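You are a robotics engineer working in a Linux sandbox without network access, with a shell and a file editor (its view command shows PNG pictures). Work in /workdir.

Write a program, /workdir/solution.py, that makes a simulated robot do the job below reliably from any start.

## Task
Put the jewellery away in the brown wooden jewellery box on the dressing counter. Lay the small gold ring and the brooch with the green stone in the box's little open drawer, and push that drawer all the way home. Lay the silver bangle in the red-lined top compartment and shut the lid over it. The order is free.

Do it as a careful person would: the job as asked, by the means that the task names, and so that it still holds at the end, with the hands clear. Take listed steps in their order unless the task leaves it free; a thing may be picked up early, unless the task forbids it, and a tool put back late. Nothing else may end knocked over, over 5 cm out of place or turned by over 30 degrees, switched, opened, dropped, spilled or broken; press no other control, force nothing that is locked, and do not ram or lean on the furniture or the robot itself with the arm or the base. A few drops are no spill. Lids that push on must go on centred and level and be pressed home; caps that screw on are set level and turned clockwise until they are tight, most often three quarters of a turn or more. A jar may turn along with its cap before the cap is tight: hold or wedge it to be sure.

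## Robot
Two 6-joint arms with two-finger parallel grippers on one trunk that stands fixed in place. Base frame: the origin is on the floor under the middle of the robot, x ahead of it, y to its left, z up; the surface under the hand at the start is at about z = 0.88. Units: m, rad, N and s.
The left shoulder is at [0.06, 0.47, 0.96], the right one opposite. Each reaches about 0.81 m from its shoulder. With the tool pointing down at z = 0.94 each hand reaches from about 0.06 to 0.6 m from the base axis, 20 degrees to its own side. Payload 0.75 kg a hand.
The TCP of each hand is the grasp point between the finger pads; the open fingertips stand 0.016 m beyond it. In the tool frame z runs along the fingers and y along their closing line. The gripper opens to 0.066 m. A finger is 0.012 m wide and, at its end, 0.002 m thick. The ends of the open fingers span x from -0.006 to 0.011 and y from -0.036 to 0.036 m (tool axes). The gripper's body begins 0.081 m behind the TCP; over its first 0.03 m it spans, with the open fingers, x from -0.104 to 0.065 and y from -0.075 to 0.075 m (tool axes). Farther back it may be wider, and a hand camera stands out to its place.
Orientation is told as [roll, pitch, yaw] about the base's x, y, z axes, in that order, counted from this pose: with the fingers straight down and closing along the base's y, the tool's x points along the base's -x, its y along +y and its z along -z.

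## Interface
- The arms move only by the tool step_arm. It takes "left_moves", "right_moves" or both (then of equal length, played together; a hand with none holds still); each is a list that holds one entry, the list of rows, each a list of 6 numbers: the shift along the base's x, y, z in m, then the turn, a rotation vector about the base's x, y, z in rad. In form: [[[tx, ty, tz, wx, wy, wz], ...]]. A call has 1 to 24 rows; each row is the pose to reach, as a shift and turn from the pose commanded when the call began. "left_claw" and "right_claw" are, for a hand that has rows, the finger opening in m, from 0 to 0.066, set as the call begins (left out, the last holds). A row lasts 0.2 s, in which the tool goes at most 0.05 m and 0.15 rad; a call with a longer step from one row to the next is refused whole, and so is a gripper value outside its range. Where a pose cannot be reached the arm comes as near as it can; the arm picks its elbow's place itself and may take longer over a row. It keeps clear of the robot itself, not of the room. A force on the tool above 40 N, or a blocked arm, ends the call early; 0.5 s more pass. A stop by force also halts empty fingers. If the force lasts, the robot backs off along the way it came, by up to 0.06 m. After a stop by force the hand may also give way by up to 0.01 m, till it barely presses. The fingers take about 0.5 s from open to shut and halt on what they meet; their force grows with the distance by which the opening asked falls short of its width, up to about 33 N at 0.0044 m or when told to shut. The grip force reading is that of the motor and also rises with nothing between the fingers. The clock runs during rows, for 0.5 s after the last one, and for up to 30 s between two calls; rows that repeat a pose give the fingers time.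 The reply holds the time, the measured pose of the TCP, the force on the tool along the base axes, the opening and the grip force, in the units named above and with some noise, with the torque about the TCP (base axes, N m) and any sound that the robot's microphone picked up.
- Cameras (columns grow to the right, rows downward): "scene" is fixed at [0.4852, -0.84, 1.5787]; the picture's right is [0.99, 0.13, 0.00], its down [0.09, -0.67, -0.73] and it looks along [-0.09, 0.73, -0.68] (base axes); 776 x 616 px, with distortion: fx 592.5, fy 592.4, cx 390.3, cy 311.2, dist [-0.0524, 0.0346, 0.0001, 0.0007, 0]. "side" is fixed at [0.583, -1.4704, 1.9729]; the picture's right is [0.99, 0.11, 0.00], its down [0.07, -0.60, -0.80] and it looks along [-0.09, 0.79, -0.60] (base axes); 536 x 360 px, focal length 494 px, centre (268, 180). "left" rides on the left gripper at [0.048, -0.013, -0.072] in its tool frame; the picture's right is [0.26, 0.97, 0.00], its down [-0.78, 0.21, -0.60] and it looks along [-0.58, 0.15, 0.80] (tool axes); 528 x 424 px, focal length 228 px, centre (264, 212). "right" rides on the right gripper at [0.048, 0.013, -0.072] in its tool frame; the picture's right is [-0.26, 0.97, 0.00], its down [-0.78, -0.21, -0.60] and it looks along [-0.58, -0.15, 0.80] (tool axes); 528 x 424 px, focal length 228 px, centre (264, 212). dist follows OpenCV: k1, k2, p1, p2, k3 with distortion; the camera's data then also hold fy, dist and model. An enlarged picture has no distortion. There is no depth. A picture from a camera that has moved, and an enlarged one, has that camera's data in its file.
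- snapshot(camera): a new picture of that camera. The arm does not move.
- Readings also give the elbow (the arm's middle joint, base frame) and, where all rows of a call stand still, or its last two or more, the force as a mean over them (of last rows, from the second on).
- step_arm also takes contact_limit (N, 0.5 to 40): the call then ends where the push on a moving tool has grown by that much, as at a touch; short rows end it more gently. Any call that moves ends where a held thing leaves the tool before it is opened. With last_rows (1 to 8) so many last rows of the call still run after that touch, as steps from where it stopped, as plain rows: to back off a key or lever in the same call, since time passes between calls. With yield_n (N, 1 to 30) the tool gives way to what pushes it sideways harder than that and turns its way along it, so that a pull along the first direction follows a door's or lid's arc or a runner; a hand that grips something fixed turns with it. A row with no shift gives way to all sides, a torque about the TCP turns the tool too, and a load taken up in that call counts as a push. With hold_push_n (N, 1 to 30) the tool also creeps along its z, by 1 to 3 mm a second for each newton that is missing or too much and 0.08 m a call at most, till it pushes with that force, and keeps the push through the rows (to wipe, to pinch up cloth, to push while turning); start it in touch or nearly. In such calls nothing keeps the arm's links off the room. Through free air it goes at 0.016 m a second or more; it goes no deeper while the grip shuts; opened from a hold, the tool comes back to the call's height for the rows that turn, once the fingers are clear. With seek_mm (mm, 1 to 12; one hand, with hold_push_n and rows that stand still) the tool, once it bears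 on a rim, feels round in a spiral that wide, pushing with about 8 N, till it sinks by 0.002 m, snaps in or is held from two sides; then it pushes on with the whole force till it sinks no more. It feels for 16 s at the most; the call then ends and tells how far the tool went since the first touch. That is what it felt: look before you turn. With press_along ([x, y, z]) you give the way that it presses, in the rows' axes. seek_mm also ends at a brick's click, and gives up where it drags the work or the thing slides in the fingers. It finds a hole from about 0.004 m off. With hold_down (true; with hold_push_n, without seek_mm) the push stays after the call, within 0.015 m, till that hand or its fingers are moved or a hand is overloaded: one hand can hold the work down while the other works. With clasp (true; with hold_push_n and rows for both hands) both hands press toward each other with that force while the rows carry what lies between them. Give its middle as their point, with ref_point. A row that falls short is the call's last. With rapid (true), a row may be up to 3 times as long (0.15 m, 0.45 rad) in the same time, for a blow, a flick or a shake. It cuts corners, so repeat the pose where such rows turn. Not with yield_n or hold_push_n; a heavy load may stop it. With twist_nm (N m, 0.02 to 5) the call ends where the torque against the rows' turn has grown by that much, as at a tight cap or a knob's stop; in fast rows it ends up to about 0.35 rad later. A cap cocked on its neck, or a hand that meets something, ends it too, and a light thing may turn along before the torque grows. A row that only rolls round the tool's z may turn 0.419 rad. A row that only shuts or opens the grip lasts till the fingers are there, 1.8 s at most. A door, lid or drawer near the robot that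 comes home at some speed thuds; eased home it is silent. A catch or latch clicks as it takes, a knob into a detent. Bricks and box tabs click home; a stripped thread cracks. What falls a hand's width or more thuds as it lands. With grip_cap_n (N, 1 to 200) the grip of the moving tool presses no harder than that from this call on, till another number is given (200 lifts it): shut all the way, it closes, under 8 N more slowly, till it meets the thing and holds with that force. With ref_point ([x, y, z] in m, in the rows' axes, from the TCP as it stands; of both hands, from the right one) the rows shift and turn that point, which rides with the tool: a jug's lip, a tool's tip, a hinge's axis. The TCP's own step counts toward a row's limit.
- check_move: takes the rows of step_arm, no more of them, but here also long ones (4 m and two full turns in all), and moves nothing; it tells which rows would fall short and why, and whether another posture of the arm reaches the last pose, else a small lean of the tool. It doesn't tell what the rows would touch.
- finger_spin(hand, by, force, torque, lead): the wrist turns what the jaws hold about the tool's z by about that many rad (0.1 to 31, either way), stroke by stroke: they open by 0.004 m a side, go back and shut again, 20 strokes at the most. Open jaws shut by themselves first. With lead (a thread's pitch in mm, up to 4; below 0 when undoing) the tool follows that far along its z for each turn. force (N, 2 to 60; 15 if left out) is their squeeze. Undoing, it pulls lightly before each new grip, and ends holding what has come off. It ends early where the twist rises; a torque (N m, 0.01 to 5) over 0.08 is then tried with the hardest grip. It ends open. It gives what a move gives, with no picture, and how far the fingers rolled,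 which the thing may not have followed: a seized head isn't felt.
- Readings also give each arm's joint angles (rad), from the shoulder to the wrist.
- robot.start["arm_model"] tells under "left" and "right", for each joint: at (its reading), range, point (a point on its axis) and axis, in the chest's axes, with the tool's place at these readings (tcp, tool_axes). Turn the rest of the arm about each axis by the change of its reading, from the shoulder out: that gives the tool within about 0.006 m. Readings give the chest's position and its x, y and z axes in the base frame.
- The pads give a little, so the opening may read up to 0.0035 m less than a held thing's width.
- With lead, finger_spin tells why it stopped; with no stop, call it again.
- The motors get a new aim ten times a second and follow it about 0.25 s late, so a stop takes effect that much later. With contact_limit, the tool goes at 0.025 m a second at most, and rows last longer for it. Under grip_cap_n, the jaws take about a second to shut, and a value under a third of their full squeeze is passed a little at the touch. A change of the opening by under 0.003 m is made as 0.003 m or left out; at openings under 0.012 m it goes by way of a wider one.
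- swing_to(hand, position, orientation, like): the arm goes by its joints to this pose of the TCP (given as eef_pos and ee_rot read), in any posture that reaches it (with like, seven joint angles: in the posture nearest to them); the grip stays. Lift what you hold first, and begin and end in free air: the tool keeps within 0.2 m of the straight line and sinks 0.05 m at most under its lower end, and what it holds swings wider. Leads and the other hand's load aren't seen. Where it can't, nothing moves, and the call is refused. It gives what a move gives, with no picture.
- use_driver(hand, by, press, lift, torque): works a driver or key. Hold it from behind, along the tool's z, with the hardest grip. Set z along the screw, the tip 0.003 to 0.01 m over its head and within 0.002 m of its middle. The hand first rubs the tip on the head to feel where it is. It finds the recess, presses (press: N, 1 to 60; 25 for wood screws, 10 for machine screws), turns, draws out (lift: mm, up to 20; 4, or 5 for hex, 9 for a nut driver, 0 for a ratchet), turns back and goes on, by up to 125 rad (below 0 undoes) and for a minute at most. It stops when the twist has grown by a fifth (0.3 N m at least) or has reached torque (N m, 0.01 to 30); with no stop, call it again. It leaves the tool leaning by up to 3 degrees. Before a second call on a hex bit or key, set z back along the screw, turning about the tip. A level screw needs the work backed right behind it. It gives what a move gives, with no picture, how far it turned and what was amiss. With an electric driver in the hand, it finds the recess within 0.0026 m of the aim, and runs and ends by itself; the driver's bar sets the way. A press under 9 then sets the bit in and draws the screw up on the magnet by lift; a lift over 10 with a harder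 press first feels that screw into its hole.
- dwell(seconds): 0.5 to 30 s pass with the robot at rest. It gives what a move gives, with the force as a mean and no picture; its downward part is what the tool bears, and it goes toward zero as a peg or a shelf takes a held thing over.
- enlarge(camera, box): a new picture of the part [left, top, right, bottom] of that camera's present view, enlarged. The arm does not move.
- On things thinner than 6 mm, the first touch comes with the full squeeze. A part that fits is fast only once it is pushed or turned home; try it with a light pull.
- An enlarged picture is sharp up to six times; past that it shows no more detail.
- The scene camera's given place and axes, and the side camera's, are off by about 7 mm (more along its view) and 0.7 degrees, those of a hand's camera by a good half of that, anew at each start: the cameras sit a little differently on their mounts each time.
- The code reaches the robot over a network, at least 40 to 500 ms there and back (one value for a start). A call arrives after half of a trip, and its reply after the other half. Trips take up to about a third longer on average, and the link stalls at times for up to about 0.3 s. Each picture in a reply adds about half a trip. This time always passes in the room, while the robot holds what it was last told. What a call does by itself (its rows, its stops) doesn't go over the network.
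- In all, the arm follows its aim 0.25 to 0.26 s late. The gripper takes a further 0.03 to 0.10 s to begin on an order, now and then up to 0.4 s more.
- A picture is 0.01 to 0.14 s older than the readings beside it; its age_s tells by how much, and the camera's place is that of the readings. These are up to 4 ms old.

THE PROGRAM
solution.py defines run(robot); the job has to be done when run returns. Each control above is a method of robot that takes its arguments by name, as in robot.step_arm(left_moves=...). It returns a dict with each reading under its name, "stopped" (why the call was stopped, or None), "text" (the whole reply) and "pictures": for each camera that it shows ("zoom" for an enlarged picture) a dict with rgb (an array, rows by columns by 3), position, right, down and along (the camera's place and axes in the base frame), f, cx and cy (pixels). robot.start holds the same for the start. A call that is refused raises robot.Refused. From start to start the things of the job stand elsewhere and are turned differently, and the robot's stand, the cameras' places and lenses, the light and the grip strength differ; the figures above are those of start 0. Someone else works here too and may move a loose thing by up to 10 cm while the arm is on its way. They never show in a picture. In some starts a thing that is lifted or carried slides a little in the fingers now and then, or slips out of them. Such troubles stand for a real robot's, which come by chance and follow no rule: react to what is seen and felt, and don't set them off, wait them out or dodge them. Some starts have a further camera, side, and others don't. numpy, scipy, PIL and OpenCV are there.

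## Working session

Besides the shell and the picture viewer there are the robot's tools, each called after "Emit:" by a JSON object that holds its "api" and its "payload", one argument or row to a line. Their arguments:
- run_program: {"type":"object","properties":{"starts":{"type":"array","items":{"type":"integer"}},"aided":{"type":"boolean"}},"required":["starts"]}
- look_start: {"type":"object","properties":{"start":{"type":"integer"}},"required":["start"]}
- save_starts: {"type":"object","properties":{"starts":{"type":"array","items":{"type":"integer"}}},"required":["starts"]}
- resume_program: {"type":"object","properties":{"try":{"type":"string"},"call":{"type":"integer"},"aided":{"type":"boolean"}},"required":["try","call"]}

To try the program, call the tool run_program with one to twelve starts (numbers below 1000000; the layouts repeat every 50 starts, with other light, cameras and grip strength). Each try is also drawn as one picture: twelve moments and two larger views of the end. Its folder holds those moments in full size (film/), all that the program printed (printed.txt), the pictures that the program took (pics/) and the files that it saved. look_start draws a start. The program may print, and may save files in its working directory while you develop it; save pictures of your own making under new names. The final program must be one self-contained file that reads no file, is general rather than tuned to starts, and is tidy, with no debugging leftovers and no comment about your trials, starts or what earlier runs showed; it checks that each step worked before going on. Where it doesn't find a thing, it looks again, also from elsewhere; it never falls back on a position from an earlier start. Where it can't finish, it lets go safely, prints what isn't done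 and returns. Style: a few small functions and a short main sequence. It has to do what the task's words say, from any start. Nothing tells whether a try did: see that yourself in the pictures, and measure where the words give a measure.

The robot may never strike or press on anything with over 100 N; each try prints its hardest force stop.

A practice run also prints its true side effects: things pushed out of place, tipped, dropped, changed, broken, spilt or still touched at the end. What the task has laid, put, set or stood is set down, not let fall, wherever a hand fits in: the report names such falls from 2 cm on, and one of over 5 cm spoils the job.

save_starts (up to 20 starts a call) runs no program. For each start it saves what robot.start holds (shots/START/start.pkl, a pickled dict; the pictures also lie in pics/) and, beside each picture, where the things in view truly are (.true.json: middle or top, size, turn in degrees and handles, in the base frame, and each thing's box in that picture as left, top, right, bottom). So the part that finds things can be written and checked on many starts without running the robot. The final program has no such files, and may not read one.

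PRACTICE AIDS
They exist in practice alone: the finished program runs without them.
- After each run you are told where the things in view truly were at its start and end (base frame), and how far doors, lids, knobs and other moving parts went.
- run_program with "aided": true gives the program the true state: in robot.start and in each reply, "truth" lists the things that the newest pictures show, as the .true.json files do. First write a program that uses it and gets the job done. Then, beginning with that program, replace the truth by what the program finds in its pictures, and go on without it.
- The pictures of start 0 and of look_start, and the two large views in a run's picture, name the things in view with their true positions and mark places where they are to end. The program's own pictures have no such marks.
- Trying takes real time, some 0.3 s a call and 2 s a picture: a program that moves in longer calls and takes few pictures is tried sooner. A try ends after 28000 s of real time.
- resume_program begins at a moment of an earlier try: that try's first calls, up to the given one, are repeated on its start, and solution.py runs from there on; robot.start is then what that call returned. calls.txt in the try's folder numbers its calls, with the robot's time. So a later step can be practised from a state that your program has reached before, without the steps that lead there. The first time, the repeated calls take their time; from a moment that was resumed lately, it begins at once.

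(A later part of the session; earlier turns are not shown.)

```bash
cd /workdir; cat src/10_head.py src/50_arm.py
```

```text
"""Put the jewellery away: ring and brooch into the drawer, bangle into the top, both shut.

The fixed camera finds the box, the pieces and the clutter. Each hand then learns where it truly is
by fitting a model of the box to its own camera's pictures. Hand poses and paths are chosen by a
search for reach and clearance. A piece goes to the left hand by way of the counter where the right
one cannot reach into the box.

Poses are (p, R): the point between the fingertips and the tool's axes. The box's own frame has its
origin on the counter under its middle, x toward its front and z up.
"""
from copy import copy
from dataclasses import astuple, dataclass, replace
from functools import partial

import cv2
import numpy as np
from scipy import ndimage, signal
from scipy.spatial.transform import Rotation

COUNTER = 0.88
UP = np.array([0.0, 0.0, 1.0])


class Trouble(Exception):
    """A step did not work; the main sequence looks afresh and tries again."""


def turn(vector):
    """Rotation matrices of rotation vectors."""
    vector = np.asarray(vector, float)
    return Rotation.from_rotvec(vector.reshape(-1, 3)).as_matrix().reshape(vector.shape + (3,))


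def about(axis, angle):
    """Rotation matrices about the x (0), y (1) or z (2) axis."""
    return turn(np.multiply.outer(angle, np.eye(3)[axis]))


def norm(vector):
    return np.linalg.norm(vector, axis=-1)


def grid(*axes):
    """All combinations of the values, one to a row."""
    return np.stack(np.meshgrid(*axes, indexing="ij"), -1).reshape(-1, len(axes))


def circle(count):
    """Level unit vectors all round."""
    return about(2, np.arange(count) * 2 * np.pi / count)[:, :, 0]


# ---------------------------------------------------------------- the arms

UPPER_ARM, FOREARM = 0.30585, 0.3
TIP = np.array([0.0028, 0.0, 0.0155])
HAND = TIP + [0, 0, 0.1998]
DOWN = np.diag([-1.0, 1.0, -1.0])
FLANGE = about(1, np.pi / 2)
LOWEST = np.array([-2.0, -0.7, 0.4, -1.9, 0.35, -2.85])
HIGHEST = np.array([2.0, 1.35, 2.2, 1.9, 2.05, 2.85])
PARKED = np.array([0.9, -0.55, 1.85, 0, 1.7, 0])
# A joint rests short of its aim by its sag, and by its slack against the way it last went.
SAG = np.array([0, -0.021, -0.0055, 0, -0.0015, 0])
SLACK = np.array([0.002, 0.0175, 0.008, 0.0025, 0.003, 0.003])
SHOULDER_FRICTION = 4.5
# How much the error of the readings may change from one look to the next.
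DRIFT = np.r_[np.full(6, 0.004), np.full(3, 0.0015)]
OPEN = 0.066
# Sections of a finger: way back from its tip, least and greatest x, inner and outer face from the pad.
FINGER = np.array([[0.0, -0.005, 0.005, 0.0, 0.0016],
                   [0.02, -0.012, 0.012, 0.002, 0.010],
                   [0.035, -0.018, 0.017, 0.003, 0.017],
                   [0.05, -0.024, 0.022, 0.0045, 0.022],
                   [0.068, -0.031, 0.027, 0.006, 0.026],
                   [0.085, -0.031, 0.027, 0.0, 0.026]])


def forward(q):
    """Elbow, wrist and tip as seen from the shoulder, and the tool's axes, for joint angles."""
    upper = about(2, q[..., 0]) @ about(1, q[..., 1])
    fore = upper @ about(1, q[..., 2] - np.pi / 2)
    R = fore @ about(0, q[..., 3]) @ about(1, q[..., 4]) @ about(0, q[..., 5]) @ FLANGE
    elbow = UPPER_ARM * upper[..., 2]
    wrist = elbow + FOREARM * fore[..., 0]
    return elbow, wrist, wrist + R @ HAND, R


def point_arm(point, link):
    """The first three joints' angles that bring the end of a link on the elbow, given in the forearm's axes, to a point.

    Where that is out of reach, the link lines up with the upper arm.
    """
    (x, y, z), (ahead, aside, above) = np.moveaxis(point, -1, 0), np.moveaxis(link, -1, 0)
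    out, length = np.sqrt(np.maximum(x * x + y * y - aside ** 2, 0)), np.hypot(ahead, above)
    bend = np.arccos(np.clip((out ** 2 + z * z - UPPER_ARM ** 2 - length ** 2) / (2 * UPPER_ARM * length), -1, 1))
    rise = np.arctan2(z, out) + np.arctan2(length * np.sin(bend), UPPER_ARM + length * np.cos(bend))
    return np.arctan2(y, x) - np.arctan2(aside, out), np.pi / 2 - rise, bend + np.arctan2(above, ahead)


def inverse(p, R):
    """Joint angles for a pose as seen from the shoulder."""
    waist, shoulder, elbow = point_arm(p - R @ HAND, np.array([FOREARM, 0, 0]))
    M = about(1, np.pi / 2 - shoulder - elbow) @ about(2, -waist) @ R @ FLANGE.T
    return np.stack([waist, shoulder, elbow, np.arctan2(M[..., 1, 0], -M[..., 2, 0]),
                     np.arccos(np.clip(M[..., 0, 0], -1, 1)), np.arctan2(M[..., 0, 1], M[..., 0, 2])], -1)


def stiff_wristed(p, wrist):
    """Joint angles that bring the tip to p, as seen from the shoulder, with given angles of the wrist's three joints."""
    hand = about(0, wrist[..., 0]) @ about(1, wrist[..., 1]) @ about(0, wrist[..., 2]) @ FLANGE @ HAND
    return np.stack(np.broadcast_arrays(*point_arm(p, hand + [FOREARM, 0, 0]), *np.moveaxis(wrist, -1, 0)), -1)


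def finger_points(opening, pitch):
    """Points on the corners of both fingers, from the tip, in the tool's axes: (2, n, 3)."""
    back = np.linspace(0, FINGER[-1, 0], int(FINGER[-1, 0] / pitch) + 1)
    least, most, inner, outer = (np.interp(back, FINGER[:, 0], column) for column in FINGER.T[1:])
    one = np.concatenate([np.c_[x, y + opening / 2, -back] for x in (least, most) for y in (inner, outer)])
    return np.array([one, one * [1, -1, 1]])


def hand_balls(opening, pitch):
    """Balls that make up a hand: their middles, from the tip, in the tool's axes, and their radii."""
    fingers = finger_points(opening, pitch).reshape(-1, 3)
    groups = [(fingers, 0.0),
              (grid([-0.012, 0.008], np.linspace(-0.064, 0.064, 9), [-0.102]), 0.016),
              (grid([-0.022, 0.018], [-0.03, 0, 0.03], [-0.102]), 0.017),
              (grid([0.051], [-0.012, 0.012], [-0.098]), 0.017),
              (grid([-0.075, -0.098], [-0.011, 0.011], [-0.115, -0.138]), 0.019),
              (grid([0.0], [0.0], [-0.14, -0.175, -0.215]), 0.042)]
    return np.concatenate([g for g, _ in groups]), np.concatenate([np.full(len(g), r) for g, r in groups])


class Arm:
    """One arm. Its joint angles q and its base are the true ones, as far as the pictures have told them."""

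    def __init__(self, robot, name):
        self.robot, self.name = robot, name
        self.side = 1 if name == "left" else -1
        self.shoulder = np.array([0.06, 0.47 * self.side, 0.96])
        self.rest = PARKED * [self.side, 1, 1, 1, 1, 1]
        self.forget()
        self.read(robot.start)
        self.aim, self.way, self.load, self.other, self.misses = self.reading, np.zeros(6), None, None, []
        self.lens_given = np.array([0.0483, -0.0125 * self.side, -0.0729]) - TIP
        self.lens_axes = about(2, -0.2593 * self.side) @ about(1, -0.6397) @ about(2, np.pi / 2)
        self.lens, self.lens_share = self.lens_given, 0.5
        self.white = whiteness(robot.start["pictures"][name]["rgb"])
        self.find_lens(make_view(robot.start["pictures"][name], self.white))

    def forget(self):
        """Drop what was learnt of the readings' error: six joint angles and the base's place."""
        self.error, self.lag, self.knows_box = np.zeros(9), SAG, False
        self.spread = np.diag(np.r_[0.025, 0.02, 0.02, 0.06, 0.06, 0.06, 0.012, 0.012, 0.004] ** 2)

    @property
    def q(self):
        return self.reading + self.error[:6]

    @property
    def base(self):
        return self.shoulder + self.error[6:]

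    @property
    def parked(self):
        return norm(self.q - self.rest) < 0.3

    def pose(self, q=None):
        _, _, p, R = forward(self.q if q is None else q)
        return self.base + p, R

    def joints(self, p, R):
        return inverse(p - self.base, R)

    def balls(self, q, opening, pitch):
        """Balls that make up the hand, its load and the forearm: their middles, radii and the margins they need."""
        elbow, wrist, p, R = forward(q)
        hand, radii = hand_balls(opening, pitch)
        if self.load:
            hand, radii = np.r_[hand, self.load.rim()], np.r_[radii, 0 * self.load.rim()[:, 0]]
        margins = np.r_[np.clip(0.006 - 0.08 * hand[:, 2], 0.006, 0.02), np.full(8, 0.02)]
        forearm = wrist[..., None, :] + np.linspace(0.12, 1, 8)[:, None] * (elbow - wrist)[..., None, :]
        hand = p[..., None, :] + hand @ np.swapaxes(R, -1, -2)
        return self.base + np.concatenate([hand, forearm], -2), np.r_[radii, np.full(8, 0.04)], margins

    def read(self, reply):
        """Take in the readings. The bearing is the downward push, as told by the shoulder's torque beyond its friction."""
        R = Rotation.from_euler("xyz", reply[self.name + "_ee_rot"]).as_matrix() @ DOWN
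        self.reading = inverse(reply[self.name + "_eef_pos"] + R @ TIP - self.shoulder, R)
        self.opening = reply[self.name + "_gripper_width"]
        self.force, lever = np.array(reply[self.name + "_contact_force"]), reply[self.name + "_eef_pos"] - self.shoulder
        moment = np.cross(lever, self.force) + reply[self.name + "_torque"]
        self.bearing = (-moment @ about(2, self.reading[0])[:, 1] - SHOULDER_FRICTION) / norm(lever[:2])

    def reset_aim(self):
        """Command the present pose outright, so that the rows to come count from a known one."""
        self.aim = self.reading + self.lag
        _, _, p, R = forward(self.aim)
        self.read(self.robot.swing_to(hand=self.name, position=(self.shoulder + p - R @ TIP).tolist(),
                                      orientation=Rotation.from_matrix(R @ DOWN).as_euler("xyz").tolist()))

    def send(self, aims, **options):
        """Command joint angles, one set to a row."""
        for first in range(0, len(aims), 24):
            _, _, p, R = forward(np.r_[[self.aim], aims[first:first + 24]])
            p = p - R @ TIP
            rows = np.c_[p[1:] - p[0], Rotation.from_matrix(R[1:] @ R[0].T).as_rotvec()]
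            reply = self.robot.step_arm(**{self.name + "_moves": [rows.tolist()]}, **options)
            self.aim = aims[first:first + 24][-1]
            self.read(reply)
            if reply["stopped"]:
                self.aim, self.way = self.reading, np.zeros(6)
                raise Trouble(f"the {self.name} arm was stopped: {reply['stopped']}")

    def move(self, path, speed=1.0, learn=True):
        """Follow joint angles. The aim leads each joint by its friction and by the lag seen so far."""
        here, mark, aims = self.q, self.q, [self.aim]
        for q in path:
            moved = np.abs(q - mark) > 0.003
            self.way, mark = np.where(moved, np.sign(q - mark), self.way), np.where(moved, q, mark)
            lead = self.lag + SLACK * self.way - self.error[:6]
            aims.extend(np.linspace(here, q, 8) + lead)
            here = q
        _, _, p, R = forward(np.array(aims))
        turns = Rotation.from_matrix(R[1:] @ np.swapaxes(R[:-1], 1, 2)).magnitude()
        clock = np.r_[0, np.cumsum(np.maximum(norm(np.diff(p, axis=0)) / 0.045, turns / 0.14))] / speed
        ticks = np.linspace(0, clock[-1], int(clock[-1]) + 2)[1:]
        self.send(np.array([np.interp(ticks, clock, joint) for joint in np.transpose(aims)]).T)
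        if norm(self.pose()[0] - self.pose(here)[0]) > 0.03:
            self.reset_aim()
            raise Trouble(f"the {self.name} arm fell short")
        if learn and self.bearing < 0:
            self.lag = np.clip(self.lag + 0.5 * (here - self.q), SAG - 0.025, SAG + 0.025)

    def go(self, p, R, within=0.003, tries=4):
        """Go a short way to a pose and correct until the tip is within so much of it, or rests on something."""
        for _ in range(tries):
            self.move([self.joints(p, R)], 0.4)
            miss = norm((self.pose()[0] - p) * [1, 1, 0.6])
            if self.bearing > 0 and miss > 0.007:
                raise Trouble(f"something is in the {self.name} hand's way")
            if self.bearing > 0 or miss < within:
                break

    def lift(self, height):
        p, R = self.pose()
        self.move([np.clip(self.joints(p + height * UP, R), LOWEST - 0.1, HIGHEST + 0.1)], 0.4, learn=False)

    def grip(self, opening):
        self.send(np.array([self.aim] * 2), **{self.name + "_claw": opening})

    def place_view(self, view, error):
        """A view of the hand camera put where it is for a given error of the readings."""
        _, _, p, R = forward(self.reading + error[:6])
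        return replace(view, p=self.shoulder + error[6:] + p + R @ self.lens, R=R @ self.lens_axes)

    def look(self, frame=None):
        """A view from the hand camera, or an enlarged part of it, with the fingers blanked out."""
        reply = self.robot.enlarge(camera=self.name, box=frame) if frame else self.robot.snapshot(camera=self.name)
        view = make_view(reply["pictures"]["zoom" if frame else self.name], self.white)
        R = view.R @ self.lens_axes.T
        self.reading = inverse(view.p - R @ self.lens_given - self.shoulder, R)
        if not frame and self.opening > OPEN - 0.002 and self.lens_share < 0.95:
            self.find_lens(view)
        on_hand = replace(view, p=self.lens, R=self.lens_axes)
        for finger in finger_points(self.opening, 0.017):
            hull = cv2.convexHull(on_hand.project(finger).astype(np.int32))
            cv2.fillConvexPoly(view.clear, hull, 0)
            cv2.polylines(view.clear, [hull], True, 0, int(view.f / 30))
        return self.place_view(view, self.error)

    def find_lens(self, view):
        """Learn where the camera sits on the hand from the edges of the dark, empty fingers. The best fit so far counts."""
        corners = np.array([[-0.0135, 0.0023, -0.0255], [-0.0049, 0, 0], [0.0049, 0, 0], [0.0049, 0.0015, 0],
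                            [0.0093, 0.0102, -0.0205]]) + [0, self.opening / 2, 0]
        lines = np.array([np.linspace(corners[a], corners[b], 16)[2:-2] for a, b in ((0, 1), (1, 2), (3, 4))])
        lines = np.concatenate([lines, lines[:, ::-1] * [1, -1, 1]])
        points, light = lines.reshape(-1, 3), np.exp(view.layers[..., 0])

        def aim(lens, points):
            return replace(view, p=lens, R=self.lens_axes).project(points)

        normals = np.gradient(aim(self.lens_given, lines), axis=1)[..., ::-1].reshape(-1, 2) * [1, -1]
        normals /= norm(normals)[:, None]

        def find_edges(lens, reach):
            pixels, offsets = aim(lens, points), np.arange(-reach - 2, reach + 2.1, 0.5)
            values = view.sample(light, pixels[:, None] + offsets[:, None] * normals[:, None])
            dark = ndimage.minimum_filter1d(values, 11, axis=1) < 65
            shift, height = strongest_steps(ndimage.gaussian_filter1d(values, 1.5, order=1, axis=1) * dark, offsets, reach)
            good = height > 6
            return points[good], (pixels + shift[:, None] * normals)[good], normals[good], len(good)

        trials = self.lens_given + grid(*[np.linspace(-0.014, 0.014, 21)] * 3)
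        bright = cv2.GaussianBlur(ramp(light, 45, 85), (0, 0), 2)
        outside, inside = (view.sample(bright, aim(trials[:, None], points) + step * normals) for step in (3, -3))
        rough = trials[(outside - inside).sum(1).argmax()]
        lens, _, share = refine(rough, np.eye(3) * 0.004 ** 2, aim, find_edges, (5, 4, 3))
        if share > self.lens_share:
            self.error[6:] -= self.knows_box * self.pose()[1] @ (lens - self.lens)
            self.lens, self.lens_share = lens, share

    def learn_height(self, point, doubt, height):
        """Correct the error of the readings by a point, seen from the hand, whose height is known. Returns where it then is."""
        p, R = self.pose()

        def carried(error):
            _, _, tip, axes = forward(self.reading + error[:6])
            return self.shoulder + error[6:] + tip + axes @ ((point - p) @ R)

        slopes = np.array([carried(self.error + 1e-5 * e)[2] - point[2] for e in np.eye(9)]) / 1e-5
        spread = self.spread + np.diag(DRIFT ** 2)
        gain = spread @ slopes / (slopes @ spread @ slopes + doubt ** 2)
        self.error, self.spread = self.error + gain * (height - point[2]), spread - np.outer(gain, slopes @ spread)
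        return carried(self.error)

    def see_box(self, view, box, others=()):
        """Fit the box to a view, and learn the error of the readings from it.

        It may be in one of the other states. Where it fits badly, it may have been shifted, or its lid may have fallen.
        """
        def unpack(state):
            return Box(*state[9:]), self.place_view(view, state[:9])

        def fit(box, play, reaches, doubt):
            spread = np.diag(np.r_[DRIFT, play] ** 2)
            spread[:9, :9] += self.spread
            state, spread, share = fit_outline(unpack, np.r_[self.error, box.state], spread, reaches)
            return share + overlap(*unpack(state)) - doubt, share, state, spread

        def best(fits):
            return max(fits, key=lambda fit: fit[0])[1:]

        tight, loose, wide = [0.002, 0.002, 0.02, 0.004, 0.02], [0.03, 0.03, 0.15, 0.01, 0.1], (80,) + NARROWING
        fits = [fit(box, tight, NARROWING if self.knows_box else wide, 0)]
        fits += [fit(other, tight, NARROWING, 0.08) for other in others]
        if best(fits)[0] < 0.7:
            fits += [fit(guess, loose, wide, 0.15) for guess in (box, *(others or [replace(box, lid=0.0)]))]
        share, state, spread = best(fits)
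        if share < 0.4:
            raise Trouble(f"the {self.name} hand does not see the box where it was")
        self.error, self.spread, self.knows_box = state[:9], spread[:9, :9], True
        return Box(*state[9:]).within_stops()
```

```bash
cd /workdir; cat src/20_pictures.py src/30_box.py src/40_pieces.py src/60_room.py
```

```text
# ---------------------------------------------------------------- pictures

@dataclass
class View:
    """A picture with its pinhole camera. Its layers are log brightness, log red/green, log green/blue."""
    layers: np.ndarray
    p: np.ndarray
    R: np.ndarray
    f: float
    centre: np.ndarray
    clear: np.ndarray

    def project(self, points):
        local = (points - self.p) @ self.R
        return self.centre + self.f * local[..., :2] / np.maximum(local[..., 2:], 1e-3)

    def rays(self, pixels):
        flat = (pixels - self.centre) / self.f
        return np.concatenate([flat, np.ones_like(flat[..., :1])], -1) @ self.R.T

    def sample(self, image, pixels, outside=0.0):
        """Values of an image at an array of pixels (rows, columns, 2)."""
        at = np.clip(pixels - 0.5, -9, 9999).astype(np.float32)
        return cv2.remap(image, at, None, cv2.INTER_LINEAR, borderValue=outside)

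    def frame(self, middle, radius):
        """The part of the picture that shows a level circle: left, top, right, bottom."""
        pixels = self.project(middle + radius * circle(8))
        return np.clip(np.r_[pixels.min(0), pixels.max(0)], 0, self.clear.shape[::-1] * 2).astype(int).tolist()

    def from_above(self, low, size, step):
        """The level plane through the corner low, indexed [x, y]: its layers and where it is seen."""
        cells = np.stack(np.meshgrid(*[np.arange(0, s, step) for s in size], [0.0], indexing="ij"), -1)
        pixels = self.project(low + cells[:, :, 0])
        shrink = self.f * step / norm(low + [size[0] / 2, size[1] / 2, 0] - self.p)
        layers = cv2.GaussianBlur(self.layers, (0, 0), max(0.35 * shrink, 0.3))
        return self.sample(layers, pixels), self.sample(self.clear, pixels) > 0.99


def whiteness(rgb):
    """The colour cast of a picture, from its bright parts that are not burnt out."""
    pixels = rgb[::3, ::3].reshape(-1, 3).astype(np.float32)
    pixels = pixels[(pixels.min(1) > 0.7 * pixels.max(1)) & (pixels.min(1) > 110) & (pixels.max(1) < 250)]
    return np.median(pixels / pixels.mean(1, keepdims=True), 0) if len(pixels) > 100 else np.ones(3, np.float32)


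def make_view(picture, white=None):
    rgb, f, cx, cy = (picture[key] for key in ("rgb", "f", "cx", "cy"))
    if picture.get("dist") is not None:
        given, wanted = (np.array([[f, 0, cx - 0.5], [0, fy, cy - 0.5], [0, 0, 1]]) for fy in (picture["fy"], f))
        rgb = cv2.undistort(rgb, given, np.array(picture["dist"]), None, wanted)
    white = whiteness(rgb) if white is None else white
    colour = cv2.GaussianBlur(rgb.astype(np.float32), (0, 0), 0.6) / white + 8
    logs = np.log(colour)
    layers = np.dstack([np.log(colour.mean(2)), logs[..., 0] - logs[..., 1], logs[..., 1] - logs[..., 2]])
    axes = Rotation.from_matrix(np.array([picture[key] for key in ("right", "down", "along")]).T).as_matrix()
    return View(layers, np.array(picture["position"], float), axes, f, np.array([cx, cy]),
                np.ones(rgb.shape[:2], np.float32))


def ramp(value, low, high):
    """0 at low, 1 at high."""
    return np.clip((value - low) / (high - low), 0, 1)


def strongest_steps(strength, offsets, reach):
    """For each row of edge strengths along a line: the place and height of its best peak near the middle."""
    rows = np.arange(len(strength))
    peak = np.clip((strength * np.exp(-0.5 * (offsets / reach) ** 2)).argmax(1), 1, len(offsets) - 2)
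    before, top, after = (strength[rows, peak + k] for k in (-1, 0, 1))
    part = np.clip(0.5 * (before - after) / np.minimum(before - 2 * top + after, -1e-9), -0.5, 0.5)
    return offsets[peak] + part * (offsets[1] - offsets[0]), top


def refine(state, spread, aim, find_edges, reaches):
    """Adjust a state so that model points fall on the edges found for them, as a Kalman update.

    aim(state, points) gives their pixels; find_edges(state, reach) gives the points, the edges' pixels
    and normals, and how many were looked for. Returns the state, its spread and the share that fit.
    """
    prior, firmness, count = state, np.linalg.inv(spread), len(state)
    for reach in reaches:
        points, pixels, normals, sought = find_edges(state, reach)
        if len(points) < 15:
            return prior, spread, 0.0
        noise = max(reach / 4, 0.8)
        for _ in range(3):
            miss = ((pixels - aim(state, points)) * normals).sum(1)
            slopes = np.array([(aim(state + 1e-5 * e, points) - aim(state, points)) for e in np.eye(count)])
            slopes = (slopes * normals).sum(2).T / 1e-5
            change = np.zeros(count)
            for width in (4, 2, 1, 1, 1):
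                weights = 1 / (1 + ((miss - slopes @ change) / (width * noise)) ** 2) ** 2 / (4 * noise) ** 2
                total = firmness + slopes.T @ (slopes * weights[:, None])
                change = np.linalg.solve(total, slopes.T @ (weights * miss) + firmness @ (prior - state))
            state = state + change
    return state, np.linalg.inv(total), (np.abs(miss - slopes @ change) < 1.5).sum() / sought


# ---------------------------------------------------------------- the box

WOOD, LINING = 1, 2
HINGE = np.array([-0.048, 0.0, 0.069])
DRAWER_FLOOR, TOP_FLOOR, LID_TOP, FRONT = 0.011, 0.039, 0.0775, 0.0485
DRAWER_OUT, KNOB, LID_UP = 0.06, 0.015, np.radians(85)
KNOB_END = np.array([FRONT + KNOB, 0, 0.02])
NARROWING = (20, 14, 9, 6, 4, 3)


@dataclass
class Box:
    """Where the box stands, how far its drawer is out and how far its lid is up."""
    x: float
    y: float
    yaw: float
    drawer: float = DRAWER_OUT
    lid: float = LID_UP

    @property
    def axes(self):
        return about(2, self.yaw)

    @property
    def covered(self):
        return self.lid < 0.1

    @property
    def state(self):
        return np.array(astuple(self))

    def within_stops(self):
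        return replace(self, drawer=np.clip(self.drawer, 0, DRAWER_OUT), lid=np.clip(self.lid, 0, LID_UP))

    def variants(self):
        """The box with its drawer and lid in other states."""
        return [replace(self, drawer=out, lid=lid) for out, lid in grid(np.linspace(0, DRAWER_OUT, 5), [0, LID_UP])]

    def world(self, local):
        return np.asarray(local) @ self.axes.T + [self.x, self.y, COUNTER]

    def local(self, points):
        return (points - np.array([self.x, self.y, COUNTER])) @ self.axes

    def parts(self):
        """Blocks as (middle, half size, axes, material): the two floors, the walls, the drawer, its knob, the lid."""
        def block(xs, ys, zs, material=WOOD, axes=np.eye(3), origin=0):
            low, high = np.array([xs, ys, zs]).T
            return self.world(origin + axes @ (low + high) / 2), (high - low) / 2, self.axes @ axes, material

        deep, wide, face, tray = (-0.048, 0.048), (-0.08, 0.08), FRONT + self.drawer, (-0.072, 0.072)
        return [block((-0.042, 0.042), (-0.074, 0.074), (0.03, TOP_FLOOR), LINING),
                block((0, face), tray, (0.007, DRAWER_FLOOR)),
                block(deep, wide, (0, 0.03)),
                block((-0.048, -0.042), wide, (0, 0.068)),
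                block((0.042, 0.048), wide, (0.03, 0.068)),
                block(deep, (-0.08, -0.074), (0, 0.068)),
                block(deep, (0.074, 0.08), (0, 0.068)),
                block((face - 0.004, face), tray, (0.007, 0.032)),
                block((0, face), (-0.072, -0.068), (0.007, 0.032)),
                block((0, face), (0.068, 0.072), (0.007, 0.032)),
                block((face, face + KNOB), (-0.004, 0.004), (0.016, 0.024)),
                block((0.0025, 0.1015), (-0.0795, 0.0795), (0.0005, 0.0085), WOOD, about(1, -self.lid), HINGE)]

    def cast(self, origin, rays):
        """Depth and material (0 for none) of what each ray meets first."""
        depth, materials = np.full(len(rays), np.inf), np.zeros(len(rays), int)
        for middle, half, axes, material in self.parts():
            start, pace = (origin - middle) @ axes, 1 / (rays @ axes + 1e-12)
            a, b = (-half - start) * pace, (half - start) * pace
            enter, leave = np.minimum(a, b).max(1), np.maximum(a, b).min(1)
            hit = (enter < leave) & (enter > 0) & (enter < depth)
            depth[hit], materials[hit] = enter[hit], material
        return depth, materials

    def height_under(self, point):
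        """The height over the counter of the topmost surface at a place."""
        return max(0.3 - self.cast(np.r_[point[:2], COUNTER + 0.3], -UP[None])[0][0], 0.0)

    def distance(self, points):
        """Signed distance of points from the box. Where pieces may lie, it is taken to be somewhat lower."""
        blocks = self.parts()[2:]
        if self.covered:
            blocks[-1] = self.world([0.0028, 0, 0.035]), np.array([0.0508, 0.08, 0.035]), self.axes, WOOD
        flat, best = points.reshape(-1, 3), np.full(points.size // 3, np.inf)
        near = norm(flat - self.world([0.02, 0, 0.06])) < 0.25
        close = flat[near].astype(np.float32)
        for middle, half, axes, _ in blocks:
            x, y, z = (np.abs((close - np.float32(middle)) @ np.float32(axes)) - np.float32(half)).T
            outside = np.sqrt(np.maximum(x, 0) ** 2 + np.maximum(y, 0) ** 2 + np.maximum(z, 0) ** 2)
            best[near] = np.minimum(best[near], outside + np.minimum(np.maximum(np.maximum(x, y), z), 0))
        return np.minimum(best, 0.1).reshape(points.shape[:-1])

    def outline(self, view):
        """Points where wood borders on something else in a view: the points, outward normals, parts."""
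        points, ways, owners = [], [], []
        for number, (middle, half, axes, _) in enumerate(self.parts()):
            for k in np.flatnonzero(half > 0.0035):
                ends = [[-h, h] for h in half]
                ends[k] = np.linspace(-half[k], half[k], max(int(half[k] / 0.0015), 7))[1:-1]
                points.append(middle + grid(*ends) @ axes.T)
                ways.append(np.tile(axes[:, k], (len(points[-1]), 1)))
                owners.append(np.full(len(points[-1]), number))
        points, ways, owners = (np.concatenate(a) for a in (points, ways, owners))
        pixels, depth = view.project(points), (points - view.p) @ view.R[:, 2]
        normals = (view.project(points + 1e-4 * ways) - pixels)[:, ::-1] * [1, -1]
        normals /= norm(normals)[:, None] + 1e-12
        (near_a, a), (near_b, b) = (self.cast(view.p, view.rays(pixels + s * normals)) for s in (0.03, -0.03))
        keep = ((a == WOOD) != (b == WOOD)) & (np.abs(np.minimum(near_a, near_b) - depth) < 0.001)
        return points[keep], (normals * np.where(a == WOOD, -1, 1)[:, None])[keep], owners[keep]


def wood_and_lining(view):
    _, red, yellow = np.moveaxis(view.layers, 2, 0)
    lining = ramp(red - 1.5 * yellow, 0.2, 0.45) * ramp(view.layers[..., 0], 4.9, 4.7)
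    return ramp(yellow, 0.08, 0.3) * ramp(red, 0.05, 0.18) * (1 - lining), lining


def box_edges(view, box, wood, reach):
    """Search across the box's outline for the wood's edge: points, their parts, pixels, normals, number sought."""
    points, normals, owners = box.outline(view)
    if not len(points):
        return points, owners, normals, normals, 1
    offsets = np.arange(-reach - 2, reach + 2.1, 0.5)
    pixels = view.project(points)
    lines = pixels[:, None] + offsets[:, None] * normals[:, None]
    clear = view.sample(view.clear, lines) > 0.99
    strength = -ndimage.gaussian_filter1d(view.sample(wood, lines), 2, order=1, axis=1)
    if reach < 7:
        slope = ndimage.gaussian_filter1d(view.sample(np.exp(view.layers[..., 0]), lines), 1.5, order=1, axis=1)
        strength = np.where(ndimage.maximum_filter1d(strength, 5, axis=1) > 0.02, strength + np.abs(slope) / 60, 0)
    shift, height = strongest_steps(strength * clear, offsets, reach)
    sought = clear[:, len(offsets) // 2]
    good = sought & (height > 0.035)
    return points[good], owners[good], (pixels + shift[:, None] * normals)[good], normals[good], max(sought.sum(), 1)


def match_box(view, box, wood, lining, reach):
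    """Slide the box's picture over a view by up to reach pixels: the best score and that shift."""
    corners = view.project(np.array([m + (grid(*[[-1, 1]] * 3) * h) @ a.T for m, h, a, _ in box.parts()]))
    limit = np.array(wood.shape[::-1])
    low, high = np.clip(corners.min((0, 1)), -20, limit), np.clip(corners.max((0, 1)), 0, limit + 20)
    step = max((high - low).max() / 45, 1.0)
    count = int(reach / step) + 1
    xs, ys = (np.arange(low[k] - (count + 4) * step, high[k] + (count + 4) * step, step) for k in (0, 1))
    pixels = np.dstack(np.meshgrid(xs, ys))
    inner = pixels[count:-count, count:-count]
    material = box.cast(view.p, view.rays(inner.reshape(-1, 2)))[1].reshape(inner.shape[:2])
    rim = ndimage.binary_dilation(material > 0, iterations=3) & (material == 0)
    score = 0
    for image, kind in ((wood, WOOD), (lining, LINING)):
        seen = view.sample(cv2.GaussianBlur((image - 0.3) * view.clear, (0, 0), step / 2), pixels)
        pattern = np.where(material == kind, 1.0, np.where((material > 0) | rim, -0.5, 0.0))
        score = score + cv2.matchTemplate(seen, pattern.astype(np.float32), cv2.TM_CCORR)
    row, column = np.unravel_index(score.argmax(), score.shape)
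    return score.max() / max((material > 0).sum(), 1), (np.array([column, row]) - count) * step


def overlap(box, view):
    """How well the box's wood and lining agree with the colours in a view, 0 to 1."""
    left, top, right, bottom = view.frame(box.world([0.02, 0, 0.07]), 0.15)
    pixels = np.dstack(np.meshgrid(np.linspace(left, right, 80), np.linspace(top, bottom, 80)))
    material = box.cast(view.p, view.rays(pixels.reshape(-1, 2)))[1].reshape(80, 80)
    seen = ramp(np.array([view.sample(image, pixels) for image in wood_and_lining(view)]), 0.05, 0.3)
    due, clear = np.array([material == WOOD, material == LINING]), view.sample(view.clear, pixels)
    return (np.minimum(seen, due) * clear).sum() / max((np.maximum(seen, due) * clear).sum(), 1)


def slide(view, box, shift):
    """The box moved over the counter so that its picture shifts by so many pixels."""
    middle = box.world([0, 0, 0.05])
    ray = view.rays(view.project(middle) + shift)
    x, y, _ = view.p + ray * (middle[2] - view.p[2]) / ray[2]
    return replace(box, x=x, y=y)


def search_box(view, like, swing):
    """The rough pose of the box anywhere in a view: turned by up to swing against like, with its drawer and lid."""
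    wood, lining = wood_and_lining(view)
    low, step = np.array([0.12, -0.6, COUNTER + 0.05]), 0.005
    above = replace(view, layers=np.dstack([wood, lining, wood]).astype(np.float32)).from_above(low, (0.5, 1.2), step)[0]
    heat = cv2.GaussianBlur(above[..., 0] + 3 * above[..., 1], (0, 0), 8)
    peaks = np.argwhere((heat == ndimage.maximum_filter(heat, 21)) & (heat > 0.5 * heat.max()))
    best = (-1, like)
    for cell in sorted(peaks, key=lambda c: -heat[tuple(c)])[:3]:
        x, y = low[:2] + cell * step
        for yaw in like.yaw + np.linspace(-swing, swing, 2 * int(swing / 0.2) + 1):
            box = replace(like, x=x, y=y, yaw=yaw)
            score, shift = match_box(view, box, wood, lining, 0.07 * view.f / norm(box.world(0 * UP) - view.p))
            if score > best[0]:
                best = (score, slide(view, box, shift))
    return best[1]


def fit_outline(unpack, state, spread, reaches):
    """Fit a state, of which unpack makes a box and a view, to the box's outline in that view.

    The longest reaches slide the box's whole picture. Returns what refine does; wrong colours lessen the share.
    """
    wood, lining = wood_and_lining(unpack(state)[1])

    def find_edges(state, reach):
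        box, view = unpack(state)
        if reach > 30:
            points, _, owners = box.outline(view)
            pixels = view.project(points) + match_box(view, box, wood, lining, reach)[1]
            edges = pixels, np.eye(2)[np.arange(len(points)) % 2], len(points)
        else:
            points, owners, *edges = box_edges(view, box, wood, reach)
        middles, _, axes, _ = map(np.array, zip(*box.parts()))
        return np.c_[np.einsum("ni,nij->nj", points - middles[owners], axes[owners]), owners], *edges

    def aim(state, points):
        box, view = unpack(state)
        middles, _, axes, _ = map(np.array, zip(*box.parts()))
        owners = points[:, 3].astype(int)
        return view.project(middles[owners] + np.einsum("nij,nj->ni", axes[owners], points[:, :3]))

    state, spread, share = refine(state, spread, aim, find_edges, reaches)
    return state, spread, share * ramp(overlap(*unpack(state)), 0.1, 0.55)


def fit_box(view, box):
    """Fit the box to a fixed camera's view, which may be a little off itself. Also gives the share that fits."""
    anchor = box.world([0, 0, 0.05])

    def unpack(state):
        swing = turn(state[5:8])
        return Box(*state[:5]), replace(view, R=swing @ view.R, p=anchor + (1 + state[8]) * swing @ (view.p - anchor))

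    spread = np.diag(np.array([0.02, 0.02, 0.2, 0.002, 0.02, 0.008, 0.008, 1e-4, 0.008]) ** 2)
    state, _, share = fit_outline(unpack, np.r_[box.state, 0, 0, 0, 0], spread, NARROWING)
    return Box(*state[:5]).within_stops(), share


def drawer_by_knob(view, box):
    """How far a drawer that is nearly home stands out, as told by the end of its brass knob."""
    outs = np.arange(-0.006, 0.016, 0.00025)
    spots = box.world(KNOB_END + grid(outs, np.linspace(-0.0025, 0.0025, 4), [0])).reshape(len(outs), -1, 3)
    light, red, yellow = np.moveaxis(view.sample(view.layers, view.project(spots)), 2, 0)
    brass = (np.exp(light) * (red + yellow)).mean(1)
    end = outs[ndimage.gaussian_filter1d(brass, 3, order=1, mode="nearest").argmin()]
    ahead, *others = box.local(view.p) - KNOB_END
    return end - 0.004 * abs(ahead) / norm(others)

# ---------------------------------------------------------------- the pieces

@dataclass(frozen=True)
class Kind:
    """A piece's sizes: outer radius, half height, width where it is gripped, grip point's way from the middle."""
    name: str
    radius: float
    half: float
    width: float
    offset: float

    def fits(self, opening):
        """Whether the shut fingers may have this piece between them."""
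        return 0.8 * self.width - 0.002 < opening < self.width + 0.003


RING = Kind("ring", 0.0125, 0.003, 0.025, 0.0)
BROOCH = Kind("brooch", 0.0175, 0.003, 0.035, 0.0)
BANGLE = Kind("bangle", 0.0365, 0.0045, 0.009, 0.032)
# A circle on each piece, by radius and height; how many mm beside it a picture has edges and has none; how surely that tells its size.
RIMS = {RING: (0.0093, 0.003, [-3, 3], [-4.2, 4.2], 0.015),
        BROOCH: (0.0172, 0.0055, [0, 0], [-1.3, 1.3], 0.015),
        BANGLE: (0.0302, 0.0045, [-3, -1, 1, 3], [-5.6, -4.8, 4.8, 5.6], 0.045)}


def likeness(kind, layers, seen, step):
    """For each cell of a view from above, 0 to 1: how much it looks like the middle of that piece.

    A piece is told by edges that run round it at its radii, given here in mm, and by its colours.
    """
    layers = cv2.GaussianBlur(layers * np.float32([0.5, 1, 1]), (0, 0), 0.0006 / step)
    seen = ndimage.binary_erosion(seen, iterations=2).astype(np.float32)
    along, across = np.gradient(layers, step * 1000, axis=(0, 1))
    power = (along ** 2 + across ** 2).sum(2)
    grain = ((along + 1j * across) ** 2).sum(2) / (power + 0.02 ** 2)
    light, red, yellow, busy = *np.moveaxis(layers, 2, 0), np.log(np.sqrt(power) + 0.015)
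    count = int((kind.radius + 0.008) / step)
    ticks = np.arange(-count, count + 1) * step * 1000
    offsets = ticks[:, None] + 1j * ticks

    def mean(image, inner, outer, twist=0):
        band = ramp(np.minimum(np.abs(offsets) - inner, outer - np.abs(offsets)), -0.5, 0.5)
        total = signal.fftconvolve(image * seen, band * np.exp(-1j * twist * np.angle(offsets)), "same").real
        return total / np.maximum(signal.fftconvolve(seen, band, "same"), band.sum() / 2.5)

    def roundness(*radii):
        return (mean(grain, *radii, 2) + 2 * mean(grain ** 2 / (np.abs(grain) + 1e-6), *radii, 4)) / 3

    if kind is RING:
        gold = mean(yellow, 7, 12)
        marks = [ramp(0.7 * roundness(10.5, 13) + 0.3 * roundness(5, 7.5), 0.12, 0.5),
                 ramp(gold, 0.1, 0.22),
                 ramp(gold - mean(yellow, 14.5, 18), -0.15, 0.15),
                 ramp(gold - mean(yellow, 0, 4), -0.3, -0.05),
                 ramp(mean(red, 7, 12) - mean(red, 0, 4), 0.55, 0.3),
                 ramp(mean(busy, 6, 13) - mean(busy, 15.5, 20), 0.2, 0.9)]
    elif kind is BROOCH:
        copper, stone, around = mean(red, 9, 16), mean(red, 0, 4.5), mean(busy, 20.5, 25)
        face = (ramp(copper - stone, 0.05, 0.25) * ramp(stone, 0.25, 0.1) * ramp(mean(yellow, 0, 4.5), 0, 0.12)
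                * ramp(mean(busy, 8, 18) - around, 0.2, 0.7))
        back = (ramp(mean(red, 0, 14), 0.1, 0.22) * ramp(mean(yellow, 0, 14), 0.12, 0.25)
                * ramp(mean(busy, 15.5, 18.5) - np.maximum(around, mean(busy, 5, 13) - 0.3), 0.2, 0.7))
        marks = [ramp(roundness(16, 18.5), 0.1, 0.45), ramp(copper, 0.03, 0.15), np.maximum(face, 0.8 * back)]
    else:
        marks = [ramp(np.minimum(roundness(27.5, 31), roundness(33, 36)), 0.15, 0.65),
                 ramp(np.abs(mean(red, 29, 35)) + np.abs(mean(yellow, 29, 35)), 0.8, 0.55),
                 ramp(norm(np.dstack([mean(c, 12, 25) - mean(c, 39, 44) for c in (light, red, yellow)])), 1.2, 0.3) / 2 + 0.5]
    return np.prod(marks, 0)


def spot_piece(view, kind, middle, reach, step=0.001):
    """The likeliest places of a piece within reach (x, y) of a point, at its height: [(score, place), ...]."""
    half = np.asarray(reach) + kind.radius + np.array([0.006, 0.006])
    low = middle - np.r_[half, 0]
    score = cv2.GaussianBlur(likeness(kind, *view.from_above(low, 2 * half, step), step), (0, 0), 0.0008 / step)
    found = []
    for cell in np.argwhere((score == ndimage.maximum_filter(score, int(0.03 / step))) & (score > 0.05)):
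        near = tuple(slice(max(c - int(0.005 / step), 0), c + int(0.005 / step) + 1) for c in cell)
        exact = ndimage.center_of_mass(np.maximum(score[near] - 0.75 * score[tuple(cell)], 0))
        found.append((float(score[tuple(cell)]), low + step * np.r_[exact[0] + near[0].start, exact[1] + near[1].start, 0]))
    return sorted(found, key=lambda pair: -pair[0])


def range_piece(view, kind, place):
    """Where a piece that is seen toward a place rests, as told by its apparent size, and the doubt of that."""
    radius, height, sharp, calm, doubt = RIMS[kind]
    middle, ways = place + kind.half * UP, circle(32)
    scale = 0.001 * view.f / norm(middle - view.p)
    layers = cv2.GaussianBlur(view.layers * np.float32([0.5, 1, 1]), (0, 0), max(0.25 * scale, 0.5))
    busy = np.log(np.sqrt((np.stack(np.gradient(layers, axis=(0, 1))) ** 2).sum((0, 3))) + np.float32(0.06 / scale))
    aside = np.cross(np.cross(UP, ways), view.p - middle - radius * ways)
    points = radius * ways + 0.001 * np.reshape(sharp + calm, (-1, 1, 1)) * aside / norm(aside)[:, None]
    axes = np.array([(middle - view.p) / norm(middle - view.p), *view.R.T[:2]])
    for count, step in ((9, 0.003), (4, 0.001)):
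        trials = middle + step * grid(range(-count, count + 1), *[np.linspace(-1.4, 1.4, 11)] * 2) @ axes
        pixels = view.project(trials[:, None] + points.reshape(-1, 3))
        edges, clear = (view.sample(image, pixels).reshape(len(trials), 2, -1, len(ways)) for image in (busy, view.clear))
        clear = clear.min((1, 2)) > 0.99
        middle = trials[(((edges[:, 0] - edges[:, 1]).sum(1) * clear).sum(1) / np.maximum(clear.sum(1), 10)).argmax()]
    return middle - height * UP, doubt * norm(middle - view.p)


def snags(view, kind, place, ways):
    """For each level direction from a piece, the cost of what lies where a finger would come down."""
    step, half = 0.001, np.array([0.06, 0.06, 0.0])
    layers, seen = view.from_above(place - half + kind.half * UP, 2 * half[:2], step)
    steps = np.stack(np.gradient(cv2.GaussianBlur(layers, (0, 0), 1) * np.float32([0.5, 1, 1]), axis=(0, 1)), -1)
    busy = np.where(seen, ramp(np.sqrt((steps ** 2).sum((2, 3))), 0.015, 0.06), 0.3)
    out, aside = grid(kind.radius + np.arange(0.004, 0.0131, 0.001), np.arange(-0.007, 0.0071, 0.001)).T
    spots = half + ways[:, None] * out[:, None] + np.cross(UP, ways)[:, None] * aside[:, None]
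    return 8 * ndimage.map_coordinates(busy, np.moveaxis(spots[..., :2] / step, -1, 0), order=1).mean(1)


@dataclass
class Load:
    """A piece in the hand: its middle and its axes in the tool's axes."""
    kind: Kind
    middle: np.ndarray
    axes: np.ndarray

    def rim(self):
        return self.middle + self.kind.radius * circle(16) @ self.axes.T


# ---------------------------------------------------------------- the room

MAP_LOW, MAP_SIZE, MAP_STEP = np.array([0.1, -0.8, COUNTER]), (0.7, 1.6, 0.4), 0.007
# How high the things on the counter stand, by the distance from its front edge.
SKYLINE = np.array([[0.263, 0.0], [0.27, 0.055], [0.355, 0.06], [0.385, 0.115], [0.43, 0.125], [0.52, 0.3]])


def front_edge(view, box):
    """The x of the counter's front edge: the last marked rise in brightness before the box."""
    xs = np.arange(box.x - 0.25, box.x - 0.03, 0.003)
    pixels = view.project(grid(xs, np.arange(-0.6, 0.6, 0.01), [COUNTER]).reshape(len(xs), -1, 3))
    light = np.exp(view.sample(view.layers[..., 0], pixels, np.nan))
    rise = np.nansum(np.maximum(ndimage.gaussian_filter1d(light, 1.5, order=1, axis=0), 0), 1)
    return xs[rise > rise.max() / 2][-1] - 0.004


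class Room:
    """What a hand must keep clear of: the box, the counter, the things behind its bare front strip, the other arm.

    Those things are taken to be flat round a piece that lies in view.
    """

    def __init__(self, view, box):
        self.box, self.balls, self.front = box, [], front_edge(view, box)
        cells = MAP_LOW + grid(*[np.arange(0, s, MAP_STEP) for s in MAP_SIZE[:2]], [0.0])
        self.cells = cells.reshape(len(np.arange(0, MAP_SIZE[0], MAP_STEP)), -1, 3)
        self.height = np.interp(self.cells[..., 0] - self.front, *SKYLINE.T)
        self.flatten({})

    def flatten(self, pieces):
        for kind, place in pieces.items():
            self.height[norm(self.cells[..., :2] - place[:2]) < kind.radius + 0.035] = 0
        solid = self.height[..., None] > np.arange(0, MAP_SIZE[2], MAP_STEP)
        self.field = np.float32(ndimage.distance_transform_edt(~solid) - ndimage.distance_transform_edt(solid)) * MAP_STEP

    def clutter(self, points):
        """Signed distance of points from the things at the back."""
        return ndimage.map_coordinates(self.field, np.moveaxis((points - MAP_LOW) / MAP_STEP, -1, 0), order=1, mode="nearest")

    def gaps(self, points, radii):
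        """How far balls are from touching anything. The things at the back are known less well, so their gaps count less."""
        least = np.minimum(self.box.distance(points), points[..., 2] - COUNTER + 0.008)
        for middle, radius in self.balls:
            least = np.minimum(least, norm(points - middle) - radius)
        return np.minimum(least - radii, (self.clutter(points) - radii + 0.01) / 2)

    def exposure(self, points):
        """The cost of having a piece at points near the counter's edge."""
        return (np.maximum(self.front + 0.12 - points[..., 0], 0) / 0.04) ** 2

    def having(self, box):
        """The same room with the box in another state."""
        other = copy(self)
        other.box = box
        return other

    def shared_with(self, arm, postures):
        """The same room with an arm in it, standing in any of the postures."""
        other = copy(self)
        points, radii, margins = arm.balls(postures, arm.opening, 0.04)
        other.balls = [ball for row in points for ball in zip(row, radii + margins + 0.01)]
        return other
```

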